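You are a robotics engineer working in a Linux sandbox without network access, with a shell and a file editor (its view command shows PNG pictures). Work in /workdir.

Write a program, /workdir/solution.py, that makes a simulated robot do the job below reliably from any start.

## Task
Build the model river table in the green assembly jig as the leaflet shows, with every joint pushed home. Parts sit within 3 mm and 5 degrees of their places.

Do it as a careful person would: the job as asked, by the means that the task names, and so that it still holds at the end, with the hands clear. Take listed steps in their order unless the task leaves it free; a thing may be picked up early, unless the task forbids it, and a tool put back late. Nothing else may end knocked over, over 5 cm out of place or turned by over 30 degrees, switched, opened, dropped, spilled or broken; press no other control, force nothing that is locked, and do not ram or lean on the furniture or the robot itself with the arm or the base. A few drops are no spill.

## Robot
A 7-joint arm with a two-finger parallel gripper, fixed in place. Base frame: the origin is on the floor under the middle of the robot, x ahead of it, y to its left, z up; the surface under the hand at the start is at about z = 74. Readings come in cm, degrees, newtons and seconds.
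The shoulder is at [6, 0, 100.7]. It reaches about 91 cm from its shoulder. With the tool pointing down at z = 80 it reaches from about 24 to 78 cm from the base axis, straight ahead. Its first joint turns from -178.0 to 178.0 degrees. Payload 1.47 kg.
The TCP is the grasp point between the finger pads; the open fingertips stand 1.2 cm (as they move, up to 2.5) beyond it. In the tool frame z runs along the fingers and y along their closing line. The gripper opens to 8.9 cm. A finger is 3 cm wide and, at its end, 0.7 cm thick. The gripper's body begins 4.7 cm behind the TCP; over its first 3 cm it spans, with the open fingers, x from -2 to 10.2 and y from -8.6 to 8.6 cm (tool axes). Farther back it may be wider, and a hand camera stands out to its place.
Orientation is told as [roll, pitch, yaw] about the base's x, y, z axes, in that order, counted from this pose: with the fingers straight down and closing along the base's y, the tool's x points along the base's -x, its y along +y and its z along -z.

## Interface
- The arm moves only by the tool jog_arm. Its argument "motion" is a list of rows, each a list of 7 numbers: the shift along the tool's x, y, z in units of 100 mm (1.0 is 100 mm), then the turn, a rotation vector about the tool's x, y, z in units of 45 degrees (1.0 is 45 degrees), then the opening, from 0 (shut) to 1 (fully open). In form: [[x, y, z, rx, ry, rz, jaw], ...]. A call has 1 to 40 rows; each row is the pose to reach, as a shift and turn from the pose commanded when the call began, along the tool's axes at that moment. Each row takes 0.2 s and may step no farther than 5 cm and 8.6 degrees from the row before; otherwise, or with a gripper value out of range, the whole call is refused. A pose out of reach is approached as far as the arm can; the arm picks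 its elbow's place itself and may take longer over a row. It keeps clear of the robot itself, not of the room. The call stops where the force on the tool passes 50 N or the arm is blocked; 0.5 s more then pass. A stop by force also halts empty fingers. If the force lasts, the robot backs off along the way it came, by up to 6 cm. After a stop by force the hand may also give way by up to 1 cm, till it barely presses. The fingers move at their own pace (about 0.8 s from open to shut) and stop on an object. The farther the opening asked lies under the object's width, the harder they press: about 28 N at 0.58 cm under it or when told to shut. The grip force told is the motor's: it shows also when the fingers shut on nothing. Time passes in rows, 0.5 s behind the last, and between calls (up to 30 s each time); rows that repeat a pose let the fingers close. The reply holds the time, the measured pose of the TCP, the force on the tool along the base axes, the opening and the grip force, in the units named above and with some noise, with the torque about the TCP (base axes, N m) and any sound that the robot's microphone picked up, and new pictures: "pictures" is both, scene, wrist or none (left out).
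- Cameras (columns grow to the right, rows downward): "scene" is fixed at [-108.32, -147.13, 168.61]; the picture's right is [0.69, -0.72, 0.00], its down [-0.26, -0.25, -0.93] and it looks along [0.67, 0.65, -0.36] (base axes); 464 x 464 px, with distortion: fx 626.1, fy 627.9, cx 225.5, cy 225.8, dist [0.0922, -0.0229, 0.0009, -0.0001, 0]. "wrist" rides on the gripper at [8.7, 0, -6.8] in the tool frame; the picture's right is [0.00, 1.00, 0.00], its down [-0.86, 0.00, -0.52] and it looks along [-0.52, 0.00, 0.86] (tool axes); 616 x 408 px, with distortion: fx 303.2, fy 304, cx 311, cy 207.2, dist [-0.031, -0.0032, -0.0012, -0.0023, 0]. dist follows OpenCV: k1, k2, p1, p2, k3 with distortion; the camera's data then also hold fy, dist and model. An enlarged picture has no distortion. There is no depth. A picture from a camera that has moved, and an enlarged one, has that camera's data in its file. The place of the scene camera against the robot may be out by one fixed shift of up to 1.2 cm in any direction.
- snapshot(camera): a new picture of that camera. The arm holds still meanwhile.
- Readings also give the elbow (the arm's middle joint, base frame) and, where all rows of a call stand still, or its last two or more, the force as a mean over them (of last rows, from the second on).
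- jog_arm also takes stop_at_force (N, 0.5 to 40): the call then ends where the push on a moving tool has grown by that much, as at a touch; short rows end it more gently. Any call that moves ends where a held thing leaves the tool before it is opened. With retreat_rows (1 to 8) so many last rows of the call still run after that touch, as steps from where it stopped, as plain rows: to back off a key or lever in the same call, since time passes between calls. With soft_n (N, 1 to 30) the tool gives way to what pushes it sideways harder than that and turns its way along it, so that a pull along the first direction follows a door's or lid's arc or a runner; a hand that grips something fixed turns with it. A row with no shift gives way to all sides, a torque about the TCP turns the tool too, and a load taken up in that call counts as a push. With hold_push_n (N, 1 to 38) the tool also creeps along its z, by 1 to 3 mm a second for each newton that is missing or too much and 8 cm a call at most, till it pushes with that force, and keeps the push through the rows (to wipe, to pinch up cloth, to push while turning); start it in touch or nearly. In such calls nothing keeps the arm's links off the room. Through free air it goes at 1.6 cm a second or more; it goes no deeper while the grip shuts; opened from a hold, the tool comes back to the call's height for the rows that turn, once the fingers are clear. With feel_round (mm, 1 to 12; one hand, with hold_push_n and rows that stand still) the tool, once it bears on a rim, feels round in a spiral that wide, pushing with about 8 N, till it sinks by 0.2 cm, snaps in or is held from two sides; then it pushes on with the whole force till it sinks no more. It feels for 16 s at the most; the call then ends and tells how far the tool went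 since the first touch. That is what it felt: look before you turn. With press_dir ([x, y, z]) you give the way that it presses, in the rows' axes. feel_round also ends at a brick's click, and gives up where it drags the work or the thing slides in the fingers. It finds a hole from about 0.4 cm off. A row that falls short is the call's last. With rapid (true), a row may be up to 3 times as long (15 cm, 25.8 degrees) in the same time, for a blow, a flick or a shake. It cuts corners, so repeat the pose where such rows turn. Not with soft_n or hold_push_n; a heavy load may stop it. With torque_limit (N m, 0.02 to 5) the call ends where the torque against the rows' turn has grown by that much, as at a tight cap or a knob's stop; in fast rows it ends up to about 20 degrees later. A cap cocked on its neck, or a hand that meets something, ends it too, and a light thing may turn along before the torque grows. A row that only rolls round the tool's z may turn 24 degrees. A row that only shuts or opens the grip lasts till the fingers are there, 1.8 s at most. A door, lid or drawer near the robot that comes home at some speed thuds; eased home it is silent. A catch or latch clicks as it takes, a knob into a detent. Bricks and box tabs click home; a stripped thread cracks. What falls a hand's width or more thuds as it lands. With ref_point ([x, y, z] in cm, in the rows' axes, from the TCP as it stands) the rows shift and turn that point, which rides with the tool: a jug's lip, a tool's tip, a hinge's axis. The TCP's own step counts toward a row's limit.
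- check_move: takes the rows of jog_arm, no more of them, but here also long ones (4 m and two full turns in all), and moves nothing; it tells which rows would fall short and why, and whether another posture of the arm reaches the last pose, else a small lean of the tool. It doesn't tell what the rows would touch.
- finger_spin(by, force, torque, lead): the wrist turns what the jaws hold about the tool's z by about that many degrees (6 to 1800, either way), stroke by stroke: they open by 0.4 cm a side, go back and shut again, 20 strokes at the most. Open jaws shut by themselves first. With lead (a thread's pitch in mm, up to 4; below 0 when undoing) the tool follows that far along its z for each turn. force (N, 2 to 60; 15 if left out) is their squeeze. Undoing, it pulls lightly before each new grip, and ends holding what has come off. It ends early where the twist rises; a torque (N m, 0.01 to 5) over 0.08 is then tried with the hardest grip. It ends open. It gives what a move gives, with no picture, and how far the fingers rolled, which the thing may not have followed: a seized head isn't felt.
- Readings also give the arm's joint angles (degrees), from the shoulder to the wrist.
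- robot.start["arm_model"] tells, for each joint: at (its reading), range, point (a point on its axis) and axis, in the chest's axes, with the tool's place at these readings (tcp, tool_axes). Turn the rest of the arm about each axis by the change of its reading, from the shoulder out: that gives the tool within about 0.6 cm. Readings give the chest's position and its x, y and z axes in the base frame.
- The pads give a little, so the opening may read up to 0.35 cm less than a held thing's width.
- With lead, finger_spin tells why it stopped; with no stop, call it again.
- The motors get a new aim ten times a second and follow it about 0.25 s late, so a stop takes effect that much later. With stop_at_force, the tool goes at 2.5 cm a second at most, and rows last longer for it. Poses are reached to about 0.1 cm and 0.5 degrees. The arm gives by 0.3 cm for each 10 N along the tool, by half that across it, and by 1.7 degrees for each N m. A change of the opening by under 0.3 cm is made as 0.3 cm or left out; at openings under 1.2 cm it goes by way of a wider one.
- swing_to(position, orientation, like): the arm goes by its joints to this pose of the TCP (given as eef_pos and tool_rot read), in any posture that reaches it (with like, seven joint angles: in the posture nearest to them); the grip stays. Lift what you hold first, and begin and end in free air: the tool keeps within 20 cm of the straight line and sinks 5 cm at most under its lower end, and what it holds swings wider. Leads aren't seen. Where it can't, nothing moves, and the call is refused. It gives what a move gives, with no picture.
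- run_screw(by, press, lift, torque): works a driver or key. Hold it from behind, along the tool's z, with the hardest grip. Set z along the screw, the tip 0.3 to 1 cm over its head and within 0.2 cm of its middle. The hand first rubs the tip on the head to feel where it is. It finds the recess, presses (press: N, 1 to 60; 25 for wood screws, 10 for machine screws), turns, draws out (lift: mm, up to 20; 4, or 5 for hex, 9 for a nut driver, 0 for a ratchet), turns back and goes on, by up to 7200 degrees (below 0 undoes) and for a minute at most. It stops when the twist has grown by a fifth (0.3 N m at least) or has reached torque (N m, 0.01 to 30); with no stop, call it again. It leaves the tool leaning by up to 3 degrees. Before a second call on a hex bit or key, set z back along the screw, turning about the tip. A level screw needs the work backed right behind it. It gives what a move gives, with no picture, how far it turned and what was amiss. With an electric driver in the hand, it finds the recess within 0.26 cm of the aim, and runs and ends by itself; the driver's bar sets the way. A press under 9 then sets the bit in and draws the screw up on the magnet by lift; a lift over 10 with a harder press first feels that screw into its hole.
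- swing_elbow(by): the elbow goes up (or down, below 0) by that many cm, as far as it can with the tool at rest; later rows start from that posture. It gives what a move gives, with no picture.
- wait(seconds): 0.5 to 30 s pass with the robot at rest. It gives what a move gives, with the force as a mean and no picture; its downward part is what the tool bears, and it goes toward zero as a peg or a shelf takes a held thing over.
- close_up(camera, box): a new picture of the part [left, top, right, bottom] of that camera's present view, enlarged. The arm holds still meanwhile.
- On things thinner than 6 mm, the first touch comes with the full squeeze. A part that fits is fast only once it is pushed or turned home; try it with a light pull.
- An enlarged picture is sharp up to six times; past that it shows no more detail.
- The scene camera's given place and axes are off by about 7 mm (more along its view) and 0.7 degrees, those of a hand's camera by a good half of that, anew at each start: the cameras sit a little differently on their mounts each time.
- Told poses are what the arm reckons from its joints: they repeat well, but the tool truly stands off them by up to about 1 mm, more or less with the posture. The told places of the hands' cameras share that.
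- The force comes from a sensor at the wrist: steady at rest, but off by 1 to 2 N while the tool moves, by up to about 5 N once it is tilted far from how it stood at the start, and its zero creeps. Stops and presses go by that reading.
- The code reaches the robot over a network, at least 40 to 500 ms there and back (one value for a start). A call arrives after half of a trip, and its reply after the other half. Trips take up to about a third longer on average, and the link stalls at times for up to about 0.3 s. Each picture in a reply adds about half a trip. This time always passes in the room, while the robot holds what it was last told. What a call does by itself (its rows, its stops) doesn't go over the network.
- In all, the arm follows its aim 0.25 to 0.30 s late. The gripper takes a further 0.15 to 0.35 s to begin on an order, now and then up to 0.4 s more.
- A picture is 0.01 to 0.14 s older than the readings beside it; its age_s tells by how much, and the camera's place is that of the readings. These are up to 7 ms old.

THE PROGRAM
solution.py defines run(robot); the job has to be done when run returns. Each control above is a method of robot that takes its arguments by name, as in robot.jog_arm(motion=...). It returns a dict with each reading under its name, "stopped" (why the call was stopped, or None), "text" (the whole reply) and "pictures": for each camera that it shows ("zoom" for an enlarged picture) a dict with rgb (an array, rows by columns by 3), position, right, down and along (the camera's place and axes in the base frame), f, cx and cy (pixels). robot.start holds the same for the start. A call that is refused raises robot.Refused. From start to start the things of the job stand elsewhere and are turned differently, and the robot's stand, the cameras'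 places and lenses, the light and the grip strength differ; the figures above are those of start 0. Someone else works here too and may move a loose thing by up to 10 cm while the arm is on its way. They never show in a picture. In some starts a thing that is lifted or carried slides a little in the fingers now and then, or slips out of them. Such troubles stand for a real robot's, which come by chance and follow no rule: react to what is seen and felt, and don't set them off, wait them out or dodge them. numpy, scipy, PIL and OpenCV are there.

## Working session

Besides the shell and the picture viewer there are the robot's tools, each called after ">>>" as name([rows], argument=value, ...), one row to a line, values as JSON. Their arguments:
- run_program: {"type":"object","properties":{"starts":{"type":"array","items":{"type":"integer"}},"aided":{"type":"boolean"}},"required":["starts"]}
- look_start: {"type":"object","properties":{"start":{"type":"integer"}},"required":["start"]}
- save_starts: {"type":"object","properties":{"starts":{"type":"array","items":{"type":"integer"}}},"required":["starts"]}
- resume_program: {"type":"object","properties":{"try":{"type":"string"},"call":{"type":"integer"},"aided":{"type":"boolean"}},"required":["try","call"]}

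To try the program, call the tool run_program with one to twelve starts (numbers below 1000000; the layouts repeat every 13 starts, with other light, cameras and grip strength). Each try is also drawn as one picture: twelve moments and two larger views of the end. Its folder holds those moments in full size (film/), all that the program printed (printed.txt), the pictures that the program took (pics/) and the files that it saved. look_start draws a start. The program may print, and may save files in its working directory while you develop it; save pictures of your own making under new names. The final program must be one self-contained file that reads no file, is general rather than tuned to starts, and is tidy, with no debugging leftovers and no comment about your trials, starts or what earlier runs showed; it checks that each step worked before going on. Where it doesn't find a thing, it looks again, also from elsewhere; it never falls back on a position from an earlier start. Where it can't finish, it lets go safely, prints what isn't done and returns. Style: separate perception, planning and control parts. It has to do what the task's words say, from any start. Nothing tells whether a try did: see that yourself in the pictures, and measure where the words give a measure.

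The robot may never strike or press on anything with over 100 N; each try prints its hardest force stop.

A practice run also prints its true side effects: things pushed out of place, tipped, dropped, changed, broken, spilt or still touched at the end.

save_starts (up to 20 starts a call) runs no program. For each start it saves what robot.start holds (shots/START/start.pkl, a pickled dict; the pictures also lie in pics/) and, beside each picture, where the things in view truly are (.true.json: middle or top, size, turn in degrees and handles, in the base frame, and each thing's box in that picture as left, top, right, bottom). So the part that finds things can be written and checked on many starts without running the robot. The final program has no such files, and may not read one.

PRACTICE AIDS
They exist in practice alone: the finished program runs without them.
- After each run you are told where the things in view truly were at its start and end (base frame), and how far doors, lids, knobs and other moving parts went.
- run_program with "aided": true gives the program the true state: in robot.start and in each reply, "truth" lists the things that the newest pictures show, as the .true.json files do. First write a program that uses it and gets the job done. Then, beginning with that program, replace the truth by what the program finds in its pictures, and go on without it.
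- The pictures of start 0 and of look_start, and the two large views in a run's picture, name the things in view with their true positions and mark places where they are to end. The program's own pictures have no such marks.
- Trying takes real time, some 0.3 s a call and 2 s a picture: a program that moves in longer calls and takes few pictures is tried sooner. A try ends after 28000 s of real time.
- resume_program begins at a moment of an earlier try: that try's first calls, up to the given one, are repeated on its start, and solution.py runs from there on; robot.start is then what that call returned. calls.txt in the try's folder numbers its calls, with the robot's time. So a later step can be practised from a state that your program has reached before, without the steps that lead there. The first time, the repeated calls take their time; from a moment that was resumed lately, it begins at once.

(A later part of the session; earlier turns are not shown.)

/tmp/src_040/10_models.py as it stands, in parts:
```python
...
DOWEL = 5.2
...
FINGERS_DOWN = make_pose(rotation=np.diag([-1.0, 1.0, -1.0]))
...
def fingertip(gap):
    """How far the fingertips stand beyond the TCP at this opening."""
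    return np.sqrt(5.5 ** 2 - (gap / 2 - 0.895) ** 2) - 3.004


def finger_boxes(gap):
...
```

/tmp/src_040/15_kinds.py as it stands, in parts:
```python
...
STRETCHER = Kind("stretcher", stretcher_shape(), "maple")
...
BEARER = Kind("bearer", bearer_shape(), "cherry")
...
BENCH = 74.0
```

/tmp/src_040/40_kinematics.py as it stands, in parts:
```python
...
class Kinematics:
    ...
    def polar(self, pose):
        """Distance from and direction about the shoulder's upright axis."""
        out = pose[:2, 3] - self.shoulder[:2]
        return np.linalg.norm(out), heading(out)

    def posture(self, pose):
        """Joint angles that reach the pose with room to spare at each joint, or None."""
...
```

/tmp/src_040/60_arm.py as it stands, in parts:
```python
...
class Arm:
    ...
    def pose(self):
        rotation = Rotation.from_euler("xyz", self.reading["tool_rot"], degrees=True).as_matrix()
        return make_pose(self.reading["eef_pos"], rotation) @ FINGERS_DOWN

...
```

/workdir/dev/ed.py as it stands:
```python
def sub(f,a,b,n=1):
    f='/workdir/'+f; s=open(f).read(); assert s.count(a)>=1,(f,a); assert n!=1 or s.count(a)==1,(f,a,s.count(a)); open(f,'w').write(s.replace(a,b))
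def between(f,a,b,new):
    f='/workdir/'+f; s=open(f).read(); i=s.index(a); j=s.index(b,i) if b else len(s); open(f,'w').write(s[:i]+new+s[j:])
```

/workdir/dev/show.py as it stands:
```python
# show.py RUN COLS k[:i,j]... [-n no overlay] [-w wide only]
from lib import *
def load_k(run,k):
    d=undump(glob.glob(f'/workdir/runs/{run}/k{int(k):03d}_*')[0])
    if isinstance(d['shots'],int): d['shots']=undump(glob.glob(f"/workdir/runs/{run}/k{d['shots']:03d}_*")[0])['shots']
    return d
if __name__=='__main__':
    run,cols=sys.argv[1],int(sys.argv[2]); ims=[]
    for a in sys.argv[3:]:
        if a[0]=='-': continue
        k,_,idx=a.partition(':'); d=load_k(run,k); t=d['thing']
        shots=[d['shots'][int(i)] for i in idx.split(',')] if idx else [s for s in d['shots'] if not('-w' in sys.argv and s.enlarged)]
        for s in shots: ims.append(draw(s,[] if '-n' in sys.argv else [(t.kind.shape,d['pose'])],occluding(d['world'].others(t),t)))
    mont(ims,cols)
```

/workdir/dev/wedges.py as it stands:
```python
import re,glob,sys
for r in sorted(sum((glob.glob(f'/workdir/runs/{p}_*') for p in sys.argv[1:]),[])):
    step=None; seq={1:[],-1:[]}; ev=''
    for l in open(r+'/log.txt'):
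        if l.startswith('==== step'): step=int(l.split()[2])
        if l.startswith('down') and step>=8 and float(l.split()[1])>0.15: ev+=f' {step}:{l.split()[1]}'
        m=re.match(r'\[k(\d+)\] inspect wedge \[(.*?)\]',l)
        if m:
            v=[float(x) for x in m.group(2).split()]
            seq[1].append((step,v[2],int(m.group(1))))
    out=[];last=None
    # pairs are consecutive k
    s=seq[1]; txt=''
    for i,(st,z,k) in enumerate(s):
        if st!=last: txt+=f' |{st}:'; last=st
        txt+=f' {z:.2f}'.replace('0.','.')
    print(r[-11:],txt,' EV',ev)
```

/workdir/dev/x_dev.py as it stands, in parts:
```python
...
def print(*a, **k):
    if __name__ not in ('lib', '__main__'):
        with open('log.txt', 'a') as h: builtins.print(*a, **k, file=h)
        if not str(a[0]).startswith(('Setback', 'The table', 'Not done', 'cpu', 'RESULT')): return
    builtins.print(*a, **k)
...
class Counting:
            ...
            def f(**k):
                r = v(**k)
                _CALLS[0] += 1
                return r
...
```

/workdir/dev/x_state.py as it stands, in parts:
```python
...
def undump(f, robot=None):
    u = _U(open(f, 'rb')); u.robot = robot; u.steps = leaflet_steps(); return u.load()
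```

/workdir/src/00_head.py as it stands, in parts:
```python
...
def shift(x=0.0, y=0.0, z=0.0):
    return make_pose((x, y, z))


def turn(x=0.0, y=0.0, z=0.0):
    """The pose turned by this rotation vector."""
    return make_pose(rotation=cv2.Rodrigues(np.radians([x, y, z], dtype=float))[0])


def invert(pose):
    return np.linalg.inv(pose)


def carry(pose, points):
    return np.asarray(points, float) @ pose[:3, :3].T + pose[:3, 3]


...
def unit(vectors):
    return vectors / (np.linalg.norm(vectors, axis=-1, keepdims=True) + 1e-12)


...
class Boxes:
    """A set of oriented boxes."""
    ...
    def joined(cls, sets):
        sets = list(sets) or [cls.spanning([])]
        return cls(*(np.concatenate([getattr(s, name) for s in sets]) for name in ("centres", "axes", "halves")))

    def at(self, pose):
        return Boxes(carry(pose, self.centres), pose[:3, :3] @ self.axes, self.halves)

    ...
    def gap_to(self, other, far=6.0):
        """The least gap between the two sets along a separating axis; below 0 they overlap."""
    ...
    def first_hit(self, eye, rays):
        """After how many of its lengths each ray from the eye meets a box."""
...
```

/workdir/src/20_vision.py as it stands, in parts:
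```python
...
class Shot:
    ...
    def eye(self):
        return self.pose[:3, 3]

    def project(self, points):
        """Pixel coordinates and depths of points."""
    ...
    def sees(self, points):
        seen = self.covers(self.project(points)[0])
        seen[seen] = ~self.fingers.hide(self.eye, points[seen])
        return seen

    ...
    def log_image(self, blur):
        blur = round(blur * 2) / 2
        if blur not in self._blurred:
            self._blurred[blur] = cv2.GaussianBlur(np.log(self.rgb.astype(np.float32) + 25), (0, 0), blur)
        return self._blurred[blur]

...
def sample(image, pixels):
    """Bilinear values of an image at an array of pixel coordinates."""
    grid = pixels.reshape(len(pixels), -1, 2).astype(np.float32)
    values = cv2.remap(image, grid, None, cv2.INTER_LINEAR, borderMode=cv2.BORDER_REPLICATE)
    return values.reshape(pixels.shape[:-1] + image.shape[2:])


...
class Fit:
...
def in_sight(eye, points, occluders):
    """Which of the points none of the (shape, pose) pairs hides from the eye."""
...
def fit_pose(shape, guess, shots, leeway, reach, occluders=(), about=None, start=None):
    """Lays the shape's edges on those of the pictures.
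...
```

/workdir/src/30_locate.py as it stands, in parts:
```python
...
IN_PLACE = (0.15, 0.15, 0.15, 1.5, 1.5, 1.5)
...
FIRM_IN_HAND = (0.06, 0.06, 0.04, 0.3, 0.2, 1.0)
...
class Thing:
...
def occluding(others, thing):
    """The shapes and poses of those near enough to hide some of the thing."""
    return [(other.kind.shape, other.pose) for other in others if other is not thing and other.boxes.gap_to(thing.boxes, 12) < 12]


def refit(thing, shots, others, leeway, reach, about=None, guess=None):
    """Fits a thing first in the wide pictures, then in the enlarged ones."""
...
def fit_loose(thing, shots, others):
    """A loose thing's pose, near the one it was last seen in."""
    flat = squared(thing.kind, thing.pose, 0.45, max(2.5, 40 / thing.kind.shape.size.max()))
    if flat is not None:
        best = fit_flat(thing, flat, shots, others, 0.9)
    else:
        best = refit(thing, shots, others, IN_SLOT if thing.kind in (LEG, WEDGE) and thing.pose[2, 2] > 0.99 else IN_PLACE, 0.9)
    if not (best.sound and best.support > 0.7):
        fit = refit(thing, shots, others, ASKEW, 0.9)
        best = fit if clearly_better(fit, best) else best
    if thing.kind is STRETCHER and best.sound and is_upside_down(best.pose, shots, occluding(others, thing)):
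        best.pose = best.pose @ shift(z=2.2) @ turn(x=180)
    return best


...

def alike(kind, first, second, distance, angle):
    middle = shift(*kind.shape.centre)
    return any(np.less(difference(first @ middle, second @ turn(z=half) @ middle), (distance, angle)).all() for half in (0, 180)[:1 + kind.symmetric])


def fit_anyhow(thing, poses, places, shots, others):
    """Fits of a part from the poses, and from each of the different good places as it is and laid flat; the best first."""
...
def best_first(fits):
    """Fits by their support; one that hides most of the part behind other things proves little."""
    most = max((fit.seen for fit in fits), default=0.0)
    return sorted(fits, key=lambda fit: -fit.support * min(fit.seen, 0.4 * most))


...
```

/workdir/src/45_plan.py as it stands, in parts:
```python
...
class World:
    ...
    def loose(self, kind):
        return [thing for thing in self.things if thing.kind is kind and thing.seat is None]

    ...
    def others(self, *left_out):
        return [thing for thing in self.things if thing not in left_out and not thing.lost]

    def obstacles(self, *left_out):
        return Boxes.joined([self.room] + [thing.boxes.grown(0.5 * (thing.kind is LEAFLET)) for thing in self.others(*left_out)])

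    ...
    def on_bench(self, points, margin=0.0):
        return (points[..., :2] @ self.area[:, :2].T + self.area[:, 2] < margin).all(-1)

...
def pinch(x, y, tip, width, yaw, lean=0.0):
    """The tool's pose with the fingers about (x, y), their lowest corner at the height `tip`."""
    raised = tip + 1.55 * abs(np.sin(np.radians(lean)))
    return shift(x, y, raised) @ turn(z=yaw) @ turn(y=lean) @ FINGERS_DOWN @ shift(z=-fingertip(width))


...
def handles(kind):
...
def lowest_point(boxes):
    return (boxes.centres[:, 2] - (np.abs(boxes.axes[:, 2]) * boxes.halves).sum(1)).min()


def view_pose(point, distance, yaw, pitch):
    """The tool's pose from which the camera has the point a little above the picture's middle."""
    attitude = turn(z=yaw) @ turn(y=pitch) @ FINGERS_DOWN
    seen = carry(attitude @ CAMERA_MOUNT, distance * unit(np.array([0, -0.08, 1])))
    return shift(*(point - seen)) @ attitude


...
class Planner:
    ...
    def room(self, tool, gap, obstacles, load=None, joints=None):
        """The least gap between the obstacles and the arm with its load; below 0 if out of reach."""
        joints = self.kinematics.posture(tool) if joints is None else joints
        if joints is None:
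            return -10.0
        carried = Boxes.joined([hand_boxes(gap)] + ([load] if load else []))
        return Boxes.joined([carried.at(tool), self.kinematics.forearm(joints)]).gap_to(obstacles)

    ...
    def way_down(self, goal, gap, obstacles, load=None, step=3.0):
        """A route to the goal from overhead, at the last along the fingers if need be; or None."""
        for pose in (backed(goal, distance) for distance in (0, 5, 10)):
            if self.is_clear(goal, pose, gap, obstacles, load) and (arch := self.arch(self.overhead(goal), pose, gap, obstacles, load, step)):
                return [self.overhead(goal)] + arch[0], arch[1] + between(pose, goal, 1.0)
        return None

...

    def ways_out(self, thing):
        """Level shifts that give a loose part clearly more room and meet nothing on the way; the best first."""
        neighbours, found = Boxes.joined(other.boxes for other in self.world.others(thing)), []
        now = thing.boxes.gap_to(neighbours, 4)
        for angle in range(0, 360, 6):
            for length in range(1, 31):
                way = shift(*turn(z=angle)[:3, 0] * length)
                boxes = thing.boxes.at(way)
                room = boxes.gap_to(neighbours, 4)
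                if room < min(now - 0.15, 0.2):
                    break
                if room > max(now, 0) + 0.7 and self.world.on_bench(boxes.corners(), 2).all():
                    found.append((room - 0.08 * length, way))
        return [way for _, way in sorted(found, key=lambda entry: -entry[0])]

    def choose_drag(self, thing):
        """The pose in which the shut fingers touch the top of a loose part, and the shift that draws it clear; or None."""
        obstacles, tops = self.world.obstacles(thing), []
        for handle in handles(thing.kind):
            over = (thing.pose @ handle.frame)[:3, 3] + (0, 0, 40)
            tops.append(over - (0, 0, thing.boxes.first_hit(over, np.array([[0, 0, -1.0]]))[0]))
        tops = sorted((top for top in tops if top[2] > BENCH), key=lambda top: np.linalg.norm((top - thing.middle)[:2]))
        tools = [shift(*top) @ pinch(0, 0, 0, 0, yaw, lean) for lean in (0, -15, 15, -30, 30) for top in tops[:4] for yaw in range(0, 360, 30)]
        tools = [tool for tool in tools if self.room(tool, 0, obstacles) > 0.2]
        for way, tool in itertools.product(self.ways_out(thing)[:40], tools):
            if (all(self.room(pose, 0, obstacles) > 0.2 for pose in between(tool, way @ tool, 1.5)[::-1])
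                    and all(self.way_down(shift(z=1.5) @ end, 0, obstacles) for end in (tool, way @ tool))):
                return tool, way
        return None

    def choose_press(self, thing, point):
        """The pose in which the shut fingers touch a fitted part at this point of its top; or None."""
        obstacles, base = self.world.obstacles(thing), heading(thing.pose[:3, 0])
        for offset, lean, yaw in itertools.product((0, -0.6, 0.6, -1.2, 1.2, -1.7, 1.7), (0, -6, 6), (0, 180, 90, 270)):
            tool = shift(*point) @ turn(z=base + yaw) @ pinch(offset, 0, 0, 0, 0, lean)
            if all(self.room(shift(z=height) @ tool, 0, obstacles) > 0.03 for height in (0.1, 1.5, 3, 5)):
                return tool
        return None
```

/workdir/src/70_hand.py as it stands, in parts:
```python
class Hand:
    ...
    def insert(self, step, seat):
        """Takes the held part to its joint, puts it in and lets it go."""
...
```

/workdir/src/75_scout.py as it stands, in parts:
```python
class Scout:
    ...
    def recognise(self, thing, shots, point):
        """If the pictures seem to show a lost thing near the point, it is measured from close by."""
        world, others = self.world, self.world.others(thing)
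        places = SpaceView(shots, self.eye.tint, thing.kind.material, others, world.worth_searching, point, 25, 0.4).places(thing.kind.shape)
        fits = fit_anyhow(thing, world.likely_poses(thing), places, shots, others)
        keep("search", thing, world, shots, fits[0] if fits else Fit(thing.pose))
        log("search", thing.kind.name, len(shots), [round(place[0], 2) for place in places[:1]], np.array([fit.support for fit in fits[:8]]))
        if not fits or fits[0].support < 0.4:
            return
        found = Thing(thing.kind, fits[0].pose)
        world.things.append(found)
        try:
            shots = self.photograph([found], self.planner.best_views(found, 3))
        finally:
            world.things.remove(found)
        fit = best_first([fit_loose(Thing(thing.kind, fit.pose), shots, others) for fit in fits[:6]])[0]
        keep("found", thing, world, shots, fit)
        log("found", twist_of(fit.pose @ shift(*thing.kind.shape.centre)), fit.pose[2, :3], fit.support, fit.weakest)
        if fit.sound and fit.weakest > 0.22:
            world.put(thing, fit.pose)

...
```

View /workdir/dev/a.png

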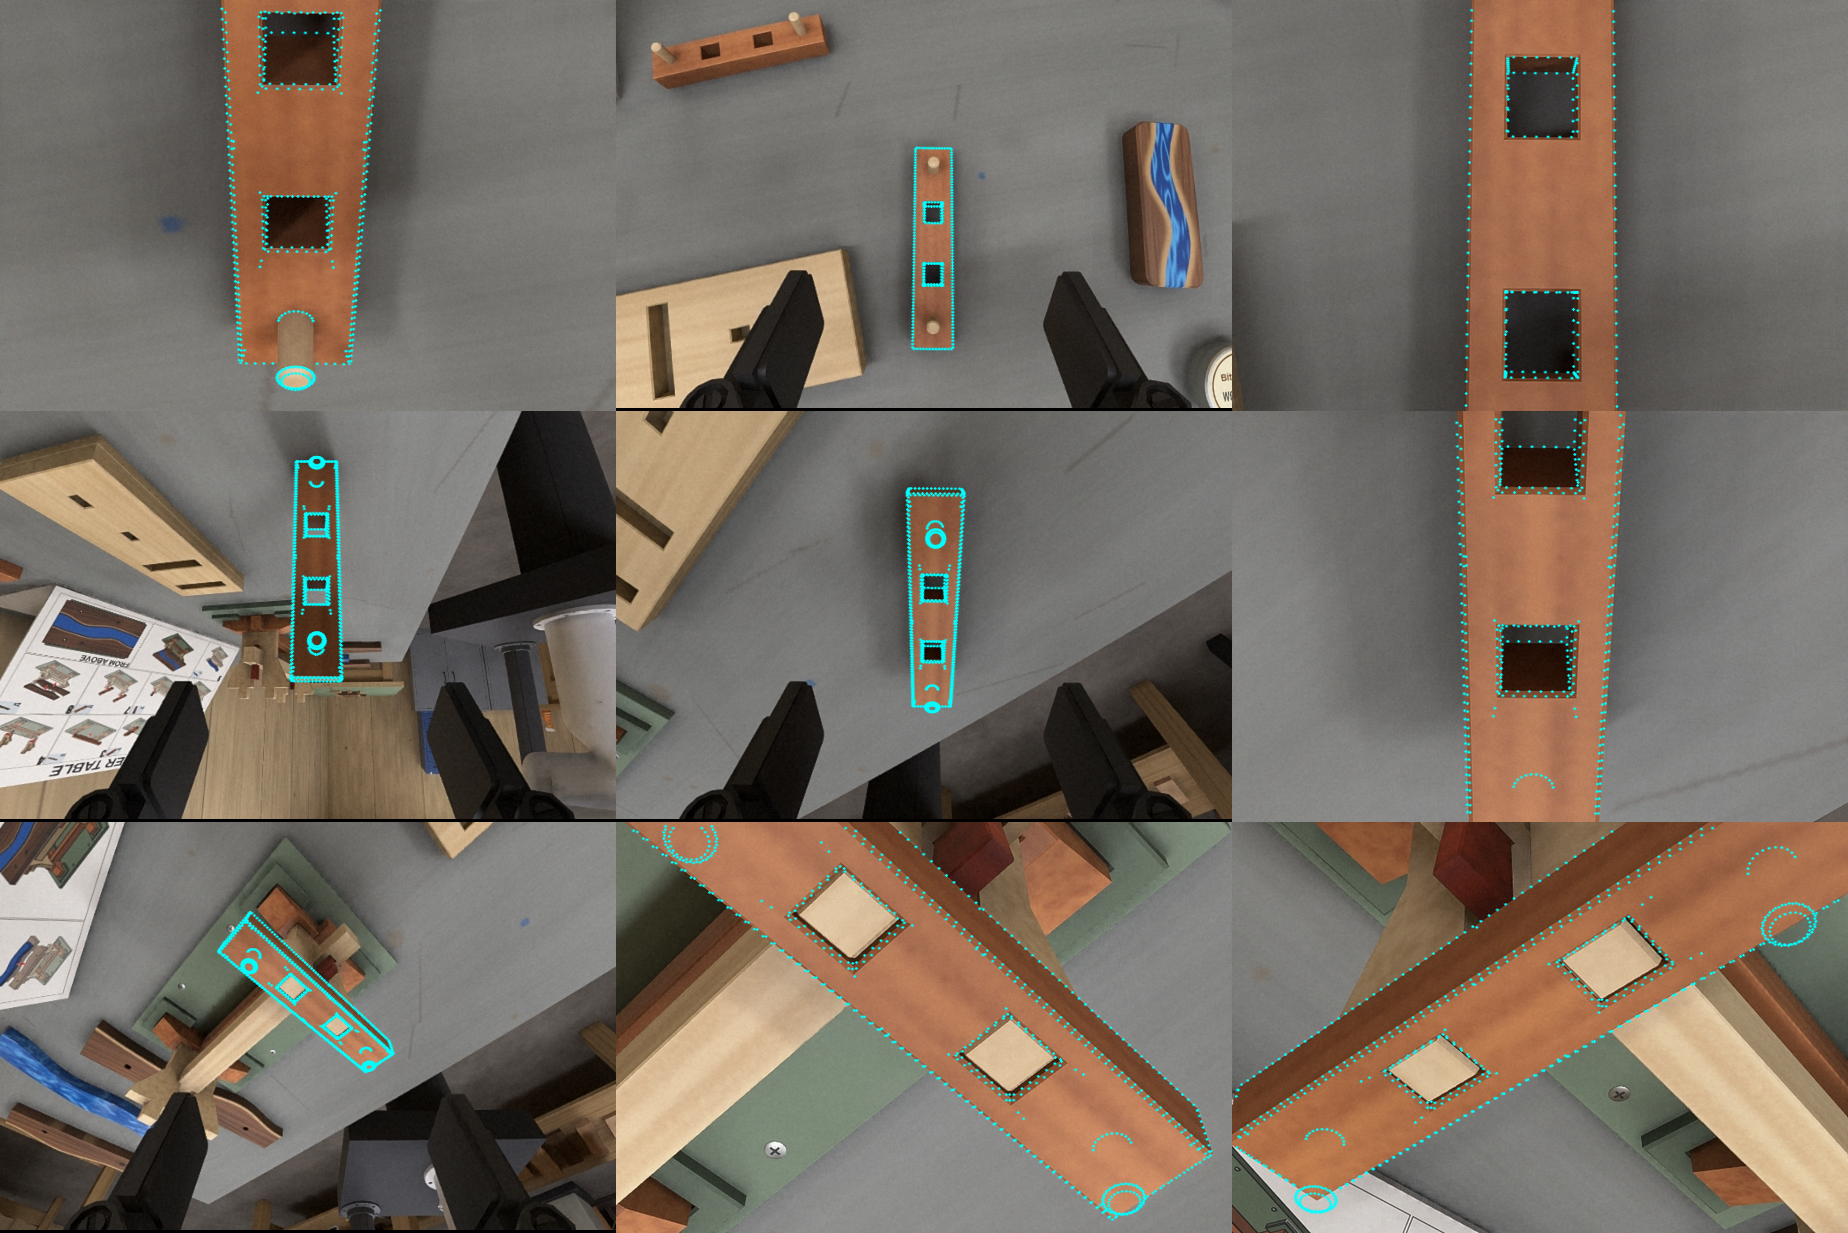

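```bash
cd /workdir; python3 - <<'E'
import sys; sys.path.insert(0,'dev')
from ed import *
between('src/30_locate.py','    if thing.kind is STRETCHER and best.sound and is_upside_down','def alike','''    if best.sound and thing.kind in FACES and upside_vote(thing.kind, best.pose, shots, occluding(others, thing)) < -0.1:
        best.pose = best.pose @ shift(z=FACES[thing.kind][0]) @ turn(x=180)
    return best


# Parts whose edges are much the same upside down: the height of the top face, and where along it colours are compared.
FACES = {STRETCHER: (2.2, (11.34, 11.9, 10.6)), BEARER: (1.6, (DOWEL, 0))}


def upside_vote(kind, pose, shots, occluders):
    """Below 0 if the part is the other way up: the stretcher's top has the longer slots, the bearer's the pale dowels."""
    (top, places), vote = FACES[kind], 0.0
    for shot, (height, face), end in itertools.product(shots, ((top, 1), (0.0, -1)), (-1, 1)):
        points = carry(pose, [(end * x, 0, height) for x in places])
        facing = face * pose[:3, 2] @ unit(shot.eye - points[0])
        if facing > 0.4 and shot.sees(points).all() and in_sight(shot.eye, points, occluders).all():
            telling, plain, *slot = sample(shot.log_image(1), shot.project(points)[0][None])[0]
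            if kind is BEARER:
                vote += face * ((plain - telling) @ (1, -1, 0) - 0.1)
            elif shot.enlarged:
                vote += face * (np.linalg.norm(telling - plain) - 0.35 * np.linalg.norm(slot - plain))
    return vote


''')
sub('src/75_scout.py','''        fit = best_first([fit_loose(Thing(thing.kind, fit.pose), shots, others) for fit in fits[:6]])[0]
''','''        fit = next(iter(fit_anyhow(thing, [fit.pose for fit in fits[:6]], [], shots, others)), Fit(thing.pose))
''')
E
cat > dev/tflip.py <<'E'
from show import *
from multiprocessing import Pool
def one(f):
    d=undump(f)
    t=d['thing']; p=d['pose']; oth=d['world'].others(t); occ=occluding(oth,Thing(t.kind,p))
    fit=refit(Thing(t.kind,p),d['shots'],oth,IN_PLACE,0.2)
    v=[round(float(upside_vote(t.kind,p,[s],occ)),2) for s in d['shots']]
    return sum(v),f"{f[14:-4]} up {p[2,2]:.1f} {fit.support:.2f} {sum(v):.2f} {[x for x in v if x]}"
fs=sorted(glob.glob('/workdir/runs/04[01]_*/k*_sight_bearer.pkl')+glob.glob('/workdir/runs/0[34]*_*/k*_found_bearer.pkl')+glob.glob('/workdir/runs/039_*/k*_sight_bearer.pkl'))
def safe(f):
    try: return one(f)
    except Exception as e: return 9,f+str(e)
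with Pool(2) as p: R=sorted(p.map(safe,fs))
print(len(R))
for v,s in R[:32]: print(s)
print(np.percentile([r[0] for r in R],[25,50,75]))
E
cd dev; python3 tflip.py
```

```text
122
041_start62/k094_sight_bearer up 1.0 0.64 -0.95 [-0.23, -0.09, -0.22, -0.08, -0.17, -0.1, -0.06]
041_start62/k091_sight_bearer up -0.0 0.58 -0.72 [-0.16, -0.07, -0.17, -0.08, -0.17, -0.07]
041_start62/k079_found_bearer up -1.0 0.89 -0.62 [-0.26, -0.11, -0.14, -0.07, -0.04]
041_start62/k098_sight_bearer up 1.0 0.01 -0.28 [-0.19, -0.09]
041_start62/k088_sight_bearer up -1.0 0.99 -0.20 [-0.2]
040_start50/k229_found_bearer up -0.9 0.36 -0.14 [0.07, 0.11, -0.18, -0.14]
041_start63/k116_sight_bearer up 1.0 0.85 -0.11 [-0.02, -0.09]
040_start50/k235_found_bearer up -0.5 0.35 -0.10 [-0.03, 0.08, -0.15]
040_start56/k095_sight_bearer up 1.0 0.84 -0.09 [-0.02, -0.07]
039_start46/k144_sight_bearer up 1.0 0.87 -0.08 [0.01, -0.09]
041_start66/k070_sight_bearer up 1.0 0.87 -0.06 [0.03, -0.09]
041_start69/k077_sight_bearer up 1.0 0.84 -0.06 [-0.02, -0.04]
040_start50/k130_sight_bearer up 1.0 0.85 -0.03 [0.04, -0.07]
039_start37/k097_sight_bearer up 1.0 0.72 -0.03 [0.05, -0.08]
039_start46/k140_sight_bearer up 1.0 0.83 -0.01 [0.06, -0.07]
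040_start61/k082_sight_bearer up 1.0 0.84 -0.01 [0.03, -0.04]
037_start18/k004_found_bearer up -0.0 0.61 0.00 []
040_start50/k207_found_bearer up 1.0 0.60 0.00 []
040_start50/k232_found_bearer up 1.0 0.37 0.00 []
040_start50/k238_found_bearer up 1.0 0.63 0.00 []
040_start50/k242_found_bearer up 1.0 0.42 0.00 []
040_start50/k254_found_bearer up 0.2 0.48 0.00 []
040_start50/k259_found_bearer up 1.0 0.48 0.00 []
040_start50/k262_found_bearer up 1.0 0.41 0.00 []
039_start40/k073_sight_bearer up 1.0 0.79 0.02 [0.09, -0.07]
040_start51/k093_sight_bearer up 1.0 0.78 0.02 [0.06, -0.04]
039_start48/k070_sight_bearer up 1.0 0.78 0.03 [0.08, -0.05]
041_start64/k117_sight_bearer up 1.0 0.73 0.03 [0.05, -0.02]
039_start48/k073_sight_bearer up 1.0 0.76 0.03 [0.07, -0.04]
041_start64/k104_sight_bearer up 1.0 0.82 0.03 [0.07, -0.04]
041_start70/k069_sight_bearer up 1.0 0.79 0.04 [0.07, -0.03]
039_start43/k001_sight_bearer up 1.0 0.75 0.05 [0.06, -0.01]
[0.043 0.2   0.388]
```

```bash
cd /workdir/dev; cat > t62.py <<'E'
from show import *
j=undump('/workdir/runs/041_start62/c1113.pkl'); w=j.world; pl=j.planner; k=pl.kinematics
t=w.loose(BEARER)[0]; t.lost=False
print(k.shoulder,k.stretch,k.wrist,k.limits, t.middle)
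obs=w.obstacles(t)
for x in (-6.5,-5.2,-4,0,4,5.2,6.5):
    top=carry(t.pose,(x,0,3.2 if abs(x)==5.2 else 1.6)); r,az=k.polar(shift(*top))
    out=[]
    for lean in (30,40,45,50,55,60,65,70):
        for name,att in (('camout',turn(z=az+180)@turn(y=lean)),('camin',turn(z=az)@turn(y=-lean)),('side',turn(z=az)@turn(y=-lean)@turn(z=90))):
            tool=shift(*top)@att@FINGERS_DOWN@shift(z=-fingertip(0))
            tool=shift(z=top[2]-lowest_point(finger_boxes(0).at(tool)))@tool
            rm=pl.room(tool,0,obs)
            if rm>-5: out.append((lean,name,round(float(rm),1),int(k.posture(tool)[3])))
    print(x,round(r,1),out)
E
python3 t62.py
```

```text
[  5.99   0.   100.68] 64.8882397438252 [  5.372  -5.365 -24.676] [[-175.  175.]
 [-116.  118.]
 [-175.  175.]
 [  -3.  181.]
 [-175.  175.]
 [ -95.  178.]
 [-175.  175.]] [88.964 30.709 75.526]
-6.5 91.9 []
-5.2 91.2 []
-4 90.6 []
0 88.5 [(50, 'camout', 0.1, 41), (50, 'side', 0.1, 40), (55, 'camout', -0.0, 45), (55, 'side', 0.1, 45), (60, 'camout', -0.2, 47), (60, 'side', 0.1, 48), (65, 'camout', -2.0, 45), (65, 'side', -0.9, 48), (70, 'camout', -4.4, 40), (70, 'side', -2.7, 46)]
4 86.5 [(40, 'camout', -2.6, 43), (40, 'side', -0.1, 43), (45, 'camout', -2.7, 51), (45, 'side', -0.2, 51), (50, 'camout', -2.8, 56), (50, 'side', -0.8, 56), (55, 'camout', -2.7, 59), (55, 'side', -1.6, 59), (60, 'camout', -2.6, 59), (60, 'side', -1.9, 60), (65, 'camout', -2.6, 58), (65, 'side', -2.0, 60), (70, 'camout', -4.2, 55), (70, 'side', -2.8, 58)]
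5.2 86.0 [(40, 'camout', -2.5, 50), (40, 'side', -0.3, 49), (45, 'camout', -2.3, 57), (45, 'side', -0.2, 56), (50, 'camout', -2.1, 61), (50, 'side', -0.4, 61), (55, 'camout', -1.9, 63), (55, 'side', -1.3, 64), (60, 'camout', -2.3, 64), (60, 'side', -2.2, 65), (65, 'camout', -2.6, 64), (65, 'side', -2.5, 65), (70, 'camout', -2.9, 61), (70, 'side', -2.6, 64)]
6.5 85.4 [(40, 'camout', -3.2, 52), (40, 'side', -1.7, 52), (45, 'camout', -3.0, 59), (45, 'side', -1.6, 58), (50, 'camout', -2.8, 62), (50, 'side', -1.8, 62), (55, 'camout', -2.7, 65), (55, 'side', -2.7, 65), (60, 'camout', -3.0, 65), (60, 'side', -3.0, 66), (65, 'camout', -3.3, 64), (65, 'side', -3.3, 66), (70, 'camout', -3.3, 61), (70, 'side', -3.3, 64)]
```

```bash
cd /workdir; python3 - <<'E'
import sys; sys.path.insert(0,'dev')
from ed import *
between('src/30_locate.py','    if best.sound and thing.kind in FACES','def alike','''    if best.sound and thing.kind in TOP_TESTS:
        flipped = best.pose @ shift(z=2.2 if thing.kind is STRETCHER else 1.6) @ turn(x=180)
        votes = [TOP_TESTS[thing.kind](pose, shots, occluding(others, thing)) for pose in (best.pose, flipped)]
        best.pose = flipped if votes[1] > votes[0] + 0.1 else best.pose
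    return best


def long_slots_shown(pose, shots, occluders):
    """Above 0 if the pictures show the stretcher's slots as long as they are in its top; below 0 if shorter."""
    vote = 0.0
    for shot, end in itertools.product(shots, (-1, 1)):
        points = carry(pose, [(end * x, 0, 2.2) for x in (10.6, 11.34, 11.9)])
        if shot.enlarged and shot.sees(points).all() and in_sight(shot.eye, points, [(STRETCHER.shape, pose)] + occluders).all():
            slot, telling, solid = sample(shot.log_image(1), shot.project(points)[0][None])[0]
            vote += np.linalg.norm(telling - solid) - 0.35 * np.linalg.norm(slot - solid)
    return vote


def dowels_shown(pose, shots, occluders):
    """Above 0 if the pictures show the ends of the bearer's dowels; below 0 if they ought to and don't."""
    ends, high = copy.copy(BEARER.shape), BEARER.shape.points[:, 2] > 3
    ends.points, ends.tangents = ends.points[high], ends.tangents[high]
    fit = fit_pose(ends, pose, shots, FIRM_IN_HAND, 0.2, occluders)
    return (fit.support - 0.3) * fit.seen


TOP_TESTS = {STRETCHER: long_slots_shown, BEARER: dowels_shown}     # by their edges alone, these also fit upside down


''')
E
cat > dev/tflip.py <<'E'
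from show import *
from multiprocessing import Pool
def one(f):
    d=undump(f)
    t=d['thing']; p=d['pose']; oth=d['world'].others(t); occ=occluding(oth,Thing(t.kind,p))
    fit=refit(Thing(t.kind,p),d['shots'],oth,IN_PLACE,0.2)
    ends, high = copy.copy(BEARER.shape), BEARER.shape.points[:, 2] > 3
    ends.points, ends.tangents = ends.points[high], ends.tangents[high]
    fs=[fit_pose(ends, q, d['shots'], FIRM_IN_HAND, 0.2, occ) for q in (p,p@shift(z=1.6)@turn(x=180))]
    v=[(x.support-0.3)*x.seen for x in fs]
    return v[0]-v[1],f"{f[14:-4]} up {p[2,2]:.1f} {fit.support:.2f} {v[0]-v[1]:.2f} {[(round(float(x.support),2),round(x.seen)) for x in fs]}"
fs=sorted(glob.glob('/workdir/runs/04[01]_*/k*_sight_bearer.pkl')+glob.glob('/workdir/runs/0[34]*_*/k*_found_bearer.pkl')+glob.glob('/workdir/runs/039_*/k*_sight_bearer.pkl'))
with Pool(2) as p: R=sorted(p.map(one,fs))
print(len(R))
for v,s in R[:30]: print(s)
for v,s in R[30:]:
    if 'up 1.0' not in s: print(s)
print(np.percentile([r[0] for r in R],[25,50,75]))
E
cd dev; python3 tflip.py
cat >> t62.py <<'E'
top=carry(t.pose,(0,0,1.6)); r,az=k.polar(shift(*top))
tool=shift(*top)@turn(z=az+180)@turn(y=50)@FINGERS_DOWN@shift(z=-fingertip(0)); tool=shift(z=top[2]-lowest_point(finger_boxes(0).at(tool)))@tool
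print('room',pl.room(tool,0,w.room),[(x.kind.name,round(pl.room(tool,0,x.boxes),1)) for x in w.others(t)], w.back, carry(invert(w.jig.pose),t.middle))
E
python3 t62.py | tail -1
```

```text
122
041_start62/k079_found_bearer up -1.0 0.89 -53.88 [(0.58, 7), (0.78, 115)]
041_start62/k091_sight_bearer up -0.0 0.58 -35.14 [(0.11, 173), (0.41, 16)]
041_start62/k088_sight_bearer up -1.0 0.99 -31.86 [(0.0, 0), (0.85, 58)]
041_start62/k094_sight_bearer up 1.0 0.64 -31.76 [(0.08, 146), (0.0, 0)]
041_start62/k098_sight_bearer up 1.0 0.01 -17.09 [(0.0, 58), (0.0, 0)]
037_start18/k004_found_bearer up -0.0 0.61 0.00 [(0.0, 0), (0.0, 0)]
040_start50/k262_found_bearer up 1.0 0.41 3.52 [(0.27, 111), (0.04, 28)]
040_start50/k207_found_bearer up 1.0 0.60 3.78 [(0.0, 0), (0.16, 26)]
040_start50/k254_found_bearer up 0.2 0.48 6.54 [(0.22, 84), (0.2, 130)]
040_start50/k232_found_bearer up 1.0 0.37 9.08 [(0.28, 93), (0.04, 42)]
040_start50/k238_found_bearer up 1.0 0.63 10.40 [(0.0, 0), (0.02, 37)]
040_start50/k245_found_bearer up -0.5 0.44 12.75 [(0.14, 98), (0.11, 150)]
040_start50/k259_found_bearer up 1.0 0.48 13.85 [(0.33, 120), (0.06, 42)]
040_start50/k251_found_bearer up -0.8 0.42 15.17 [(0.35, 65), (0.12, 65)]
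040_start50/k242_found_bearer up 1.0 0.42 16.11 [(0.33, 120), (0.0, 41)]
040_start50/k201_found_bearer up -0.4 0.50 16.83 [(0.15, 76), (0.15, 181)]
040_start50/k220_found_bearer up -1.0 0.15 19.59 [(0.0, 53), (0.08, 160)]
040_start50/k198_found_bearer up -1.0 0.11 21.25 [(0.01, 49), (0.11, 187)]
040_start50/k235_found_bearer up -0.5 0.35 23.34 [(0.37, 29), (0.06, 87)]
041_start69/k081_sight_bearer up 1.0 0.76 27.53 [(0.78, 58), (0.0, 0)]
041_start65/k074_sight_bearer up 1.0 0.66 27.56 [(0.78, 58), (0.0, 0)]
041_start65/k070_sight_bearer up 1.0 0.64 27.58 [(0.78, 58), (0.0, 0)]
041_start72/k065_sight_bearer up 1.0 0.68 27.64 [(0.78, 58), (0.0, 0)]
039_start37/k097_sight_bearer up 1.0 0.72 27.68 [(0.78, 58), (0.0, 0)]
039_start46/k137_sight_bearer up 1.0 0.76 27.90 [(0.78, 58), (0.0, 0)]
041_start66/k066_sight_bearer up 1.0 0.79 28.06 [(0.79, 58), (0.0, 0)]
039_start49/k092_sight_bearer up 1.0 0.73 28.24 [(0.79, 58), (0.0, 0)]
041_start64/k100_sight_bearer up 1.0 0.78 28.30 [(0.79, 58), (0.0, 0)]
041_start72/k061_sight_bearer up 1.0 0.67 28.34 [(0.79, 58), (0.0, 0)]
041_start71/k074_sight_bearer up 1.0 0.76 28.45 [(0.79, 58), (0.0, 0)]
040_start50/k216_found_bearer up -0.5 0.38 33.28 [(0.26, 61), (0.1, 182)]
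040_start50/k229_found_bearer up -0.9 0.36 33.35 [(0.62, 24), (0.12, 143)]
040_start50/k194_found_bearer up -0.8 0.46 39.82 [(0.46, 68), (0.08, 130)]
040_start50/k223_found_bearer up -0.7 0.45 40.89 [(0.42, 98), (0.09, 140)]
030_start17/k004_found_bearer up 0.0 0.68 47.99 [(0.5, 185), (0.06, 44)]
[28.461 29.746 31.435]
room 1.7261199376061143 [('jig', 6.0), ('leaflet', np.float64(0.8)), ('walnut half', 6.0), ('walnut half', 6.0), ('foot rail', 6.0), ('bearer', np.float64(0.4)), ('stretcher', np.float64(2.3)), ('foot', 6.0), ('foot', 6.0), ('slotted block', np.float64(5.1)), ('river', 6.0), ('leg', 6.0), ('leg', np.float64(2.0)), ('wedge', np.float64(2.1)), ('wedge', 6.0)] 42.466816261338586 [34.43  28.825  0.661]
```

```bash
cd /workdir; python3 - <<'E'
import sys; sys.path.insert(0,'dev')
from ed import *
between('src/45_plan.py','    def ways_out','    def choose_press','''    def ways_out(self, thing):
        """Level shifts that give a loose part clearly more room or bring it within easy reach; the best first."""
        neighbours, found = Boxes.joined(other.boxes for other in self.world.others(thing)), []

        def beyond_reach(way):
            return max(0.0, self.kinematics.polar(way @ shift(*thing.middle))[0] - 78)
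        now, far = thing.boxes.gap_to(neighbours, 4), beyond_reach(np.eye(4))
        for angle in range(0, 360, 6):
            for length in range(1, 31):
                way = shift(*turn(z=angle)[:3, 0] * length)
                boxes = thing.boxes.at(way)
                room = boxes.gap_to(neighbours, 4)
                if room < min(now - 0.15, 0.2):
                    break
                ease = room + far - beyond_reach(way)
                if ease > max(now, 0) + 0.7 and self.world.on_bench(boxes.corners(), 2 + far).all():
                    found.append((ease - 0.08 * length, way))
        return [way for _, way in sorted(found, key=lambda entry: -entry[0])]

    def choose_drag(self, thing):
        """The pose in which the shut fingers touch the top of a loose part, and the shift that draws it clear; or None."""
        obstacles, tops = self.world.obstacles(thing), []
        for handle in handles(thing.kind):
            over = (thing.pose @ handle.frame)[:3, 3] + (0, 0, 40)
            tops.append(over - (0, 0, thing.boxes.first_hit(over, np.array([[0, 0, -1.0]]))[0]))
        tops = sorted((top for top in tops if top[2] > BENCH), key=lambda top: np.linalg.norm((top - thing.middle)[:2]))
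        tools = [shift(*top) @ pinch(0, 0, 0, 0, yaw, lean) for lean in (0, -15, 15, -30, 30) for top in tops[:4] for yaw in range(0, 360, 30)]
        tools += [raking(top, self.kinematics.polar(thing.pose)[1] + aside, lean, roll)
                  for top in tops[:6] for lean in (40, 46, 52, 58) for aside in (0, -15, 15) for roll in (0, 90, -90)]
        tools = [tool for tool in tools if self.room(tool, 0, obstacles) > 0.2]
        for way, tool in itertools.product(self.ways_out(thing)[:40], tools):
            if (all(self.room(pose, 0, obstacles) > 0.2 for pose in between(tool, way @ tool, 1.5)[::-1])
                    and all(self.way_down(shift(z=1.5) @ end, 0, obstacles) for end in (tool, way @ tool))):
                return tool, way
        return None

''')
sub('src/45_plan.py','''def view_pose(point''','''def raking(point, outward, lean, roll):
    """The tool's pose in which the shut fingers reach out along this heading and touch down on the point."""
    tool = turn(z=outward + 180) @ turn(y=lean) @ FINGERS_DOWN @ turn(z=roll)
    corners = finger_boxes(0).at(tool).corners()
    return shift(*(point - corners[corners[:, 2] < corners[:, 2].min() + 0.01].mean(0))) @ tool


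def view_pose(point''')
E
cd dev; cat > t62.py <<'E'
from show import *
j=undump('/workdir/runs/041_start62/c1113.pkl'); w=j.world; pl=j.planner; k=pl.kinematics
t=w.loose(BEARER)[0]; t.lost=False
t0=time.time(); ways=pl.ways_out(t); print(len(ways),[x[:2,3] for x in ways[:5]],time.time()-t0)
obs=w.obstacles(t)
for x in (0,2.5,-2.5,5):
  top=carry(t.pose,(x,0,1.6))
  print(x,[(lean,aside,roll,round(float(r),1)) for lean in (40,46,52,58) for aside in (0,-15,15,-30,30) for roll in (0,90,-90,180) if (r:=pl.room(raking(top,k.polar(t.pose)[1]+aside,lean,roll),0,obs))>-0.5])
d=pl.choose_drag(t); print(d,time.time()-t0)
E
python3 t62.py
```

```text
333 [array([-8.918, -8.03 ]), array([-8.03 , -8.918]), array([-10.517,  -7.641]), array([-9.661, -8.699]), array([-8.699, -9.661])] 0.11503958702087402
0 [(58, 0, 0, -0.0)]
2.5 [(46, 0, 90, -0.1), (46, 15, 90, 0.7), (52, 15, 0, -0.5), (58, 15, 0, -0.5)]
-2.5 []
5 [(40, 15, 90, 0.2), (46, 15, 90, 0.2)]
(array([[ 0.578, -0.567,  0.587, 86.006],
       [-0.816, -0.402,  0.416, 31.569],
       [ 0.   , -0.719, -0.695, 77.762],
       [ 0.   ,  0.   ,  0.   ,  1.   ]]), array([[ 1.   ,  0.   ,  0.   , -8.918],
       [ 0.   ,  1.   ,  0.   , -8.03 ],
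       [ 0.   ,  0.   ,  1.   ,  0.   ],
       [ 0.   ,  0.   ,  0.   ,  1.   ]])) 1.7880973815917969
```

```bash
cd /workdir; python3 dev/wedges.py 041; grep -n "" runs/041_start63/log.txt | grep -B62 -A3 "leg does not go" | cut -c1-165 | grep -v stopped: | head -60
```

```text
041_start62  |6: .40 .38 |7: .38 .08 -.05 .07 |8: -.05 .08  EV 
041_start63  |6: .47 .49 |7: -.02 .39 -.04 .07 |9: -.15 -.37 |12: -.32 -.24  EV 
041_start64  |6: .41 .34 |7: .33 .43 -.08 .16 -.04 -.05 |9: -.07 -.01 -.14 -.08 |12: -.16 -.17  EV  11:1.33 11:1.33
041_start65  |6: .54 .50 |7: -.16 .45 -.13 .10 |9: -.03 -.20 |12: .00 -.28  EV  11:1.4
041_start66  |6: .43 .40 |7: .23 -.03 .33 -.04 .19 .13 |9: .02 -.03 |12: -.02 -.16  EV 
041_start67  |6: .43 .40 |7: .20 .06 .29 .02 .17 .12 |9: .10 .03 |12: .08 -.02  EV 
041_start68  |6: .43 .41 |7: .51 -.02 -.13 -.02 |9: -.13 -.04 |12: -.14 -.13  EV 
041_start69  |6: .03 .04 |7: .22 .06 -.21 .04 |9: -.28 -.09 |10: -.27 -.07 |12: -.26 -.11  EV 
041_start70  |6: .37 .39 |7: .24 -.01 .38 -.06 .09 |9: .09 -.04 |12: .03 -.20  EV 
041_start71  |6: .40 .39 |7: .35 .11 .33 .00 .15 .15 |9: .12 .00 |12: .08 -.16 .04 -.20  EV 
041_start72  |6: .41 .38 |7: .16 .07 .23 .07 .14 .10 |9: .06 -.02 |12: -.05 -.05  EV 
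041_start73  |6: .42 .45 |7: .44 -.22 .50 .08 -.39 -.04 |9: -.38 .06 |12: -.47 .02  EV 
131:[k42] hold [ 0.01  0.   -0.    0.02  0.06 -0.08] 0.77 0.54
132:hover (0, -0.1) [-0.01  0.04 -0.    0.3   0.05  0.26]
134:down 0.13 [-0.03  0.03  0.33  0.2   0.05  0.25] [-0.1, 0.4, 0.5]
135:spread [ -9.63   0.02   1.37   0.43  -0.2  -90.06] [0.6, -0.9, 2.7]
136:[k43] inspect leg [-0.15  0.09  0.14  0.05  0.04  0.15] 0.67 0.51 238.8 0.01
137:[c437]
138:==== step 3 leg t 552.6
139:[k44] sight leg [ 0.26  0.09  0.31 -0.41 -1.42  0.16] 0.77 0.66
140:at grip leg 0.0 2.8 True [ 0.    0.02  0.   -0.11 -0.08  0.04] 0.72 0.27 [ 0.01  0.02  0.03 -0.11 -0.04 -0.08]
141:shut 1.21 1.2 22.1 [0.3, 0.4, 0.0]
142:[k45] hold [-0.01  0.01 -0.03 -0.16 -0.08  0.29] 0.76 0.66
143:[k46] hold [ 0.03 -0.01 -0.01  0.07 -0.    0.09] 0.73 0.4
144:hover (0, 0) [-0.02 -0.01  0.01 -0.05  0.02 -0.12]
146:down 1.29 [-0.05  0.02  1.49 -0.05  0.02 -0.12] [0.1, 0.8, 0.2]
147:[k47] hold [ 0.02  0.03 -0.01 -0.    0.02 -0.48] 0.77 0.54
148:[k48] hold [ 0.    0.   -0.    0.06 -0.03 -0.09] 0.77 0.55
149:hover (0, 0) [ 0.   -0.01  0.04 -0.2   0.01 -0.05]
151:down 1.28 [-0.03 -0.02  1.48 -0.2   0.01 -0.05] [0.0, 0.6, 0.6]
152:[k49] hold [ 0.01 -0.   -0.   -0.07  0.03 -0.01] 0.79 0.62
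153:[k50] hold [ 0.01 -0.02 -0.01  0.05  0.02  0.36] 0.74 0.41
154:hover (0.1, 0) [ 0.02  0.07  0.05  0.32 -0.05  0.09]
156:down 1.31 [-0.02  0.12  1.51  0.32 -0.15  0.09] [0.2, 0.6, 0.4]
157:[k51] hold [ 0.01  0.01 -0.01 -0.03  0.04 -0.15] 0.8 0.55
158:[k52] hold [-0.   -0.01 -0.    0.   -0.01  0.07] 0.77 0.42
159:hover (-0.1, 0) [ 0.04  0.08 -0.    0.35 -0.02  0.17]
161:down 1.31 [ 0.02  0.1   1.51  0.35 -0.12  0.17] [-0.1, 0.5, 0.5]
162:[k53] hold [ 0.01  0.01 -0.   -0.03  0.02 -0.12] 0.81 0.59
163:[k54] hold [ 0.02 -0.   -0.    0.07 -0.    0.01] 0.73 0.36
164:hover (0, 0.1) [-0.02  0.01  0.01  0.31  0.    0.28]
166:down 1.31 [-0.02  0.11  1.5   0.31 -0.1   0.28] [-0.1, 0.2, 0.5]
167:[k55] hold [ 0.   -0.01 -0.01 -0.03  0.02  0.14] 0.77 0.48
168:[k56] hold [ 0.02  0.   -0.01  0.02 -0.01 -0.09] 0.72 0.36
169:hover (0, -0.1) [0.02 0.12 0.06 0.33 0.01 0.23]
171:down 1.22 [-0.03  0.11  1.42  0.33 -0.09  0.23] [-0.3, 0.6, -0.3]
172:[k57] hold [ 0.05  0.   -0.01 -0.03  0.13  0.03] 0.74 0.49
173:[k58] hold [ 0.01 -0.01 -0.01  0.02  0.08  0.07] 0.7 0.45
174:hover (0.17, 0.12) [0.02 0.06 0.   0.33 0.12 0.13]
176:down 1.36 [-0.02  0.05  1.55  0.33  0.12  0.13] [0.0, 0.4, 0.4]
177:[k59] hold [ 0.01  0.   -0.01 -0.02  0.02 -0.02] 0.76 0.53
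178:[k60] hold [ 0.    0.    0.    0.02  0.03 -0.06] 0.74 0.56
179:hover (-0.17, -0.12) [ 0.01  0.03  0.    0.13 -0.23  0.2 ]
181:down 1.34 [ 0.04  0.02  1.54  0.13 -0.23  0.2 ] [-0.1, 0.1, 0.2]
182:[k61] hold [ 0.    0.   -0.   -0.06  0.01  0.01] 0.75 0.52
183:[k62] hold [-0.    0.    0.    0.05  0.   -0.07] 0.75 0.56
184:hover (0.17, -0.12) [ 0.06  0.04 -0.03  0.14 -0.21  0.27]
186:down 1.34 [ 0.02  0.04  1.54  0.14 -0.31  0.27] [-0.1, 0.5, 0.8]
187:[k63] hold [-0.   -0.   -0.01 -0.02 -0.    0.05] 0.76 0.53
188:[k64] hold [ 0.01 -0.    0.   -0.01 -0.04  0.03] 0.73 0.53
189:hover (-0.17, 0.12) [ 0.06  0.02 -0.02  0.17 -0.26  0.19]
191:down 1.37 [ 0.09  0.05  1.57  0.17 -0.36  0.19] [0.1, 0.3, 0.8]
192:[k65] hold [ 0.    0.01 -0.   -0.04  0.03 -0.09] 0.77 0.55
193:Setback: the leg does not go into its joint.
194:[c574]
195:spot [ 35.98 -10.    74.     0.     0.   -89.75]
196:[k66] hold [-0.05  0.01 -0.03  0.03  0.11  0.13] 0.75 0.53
```

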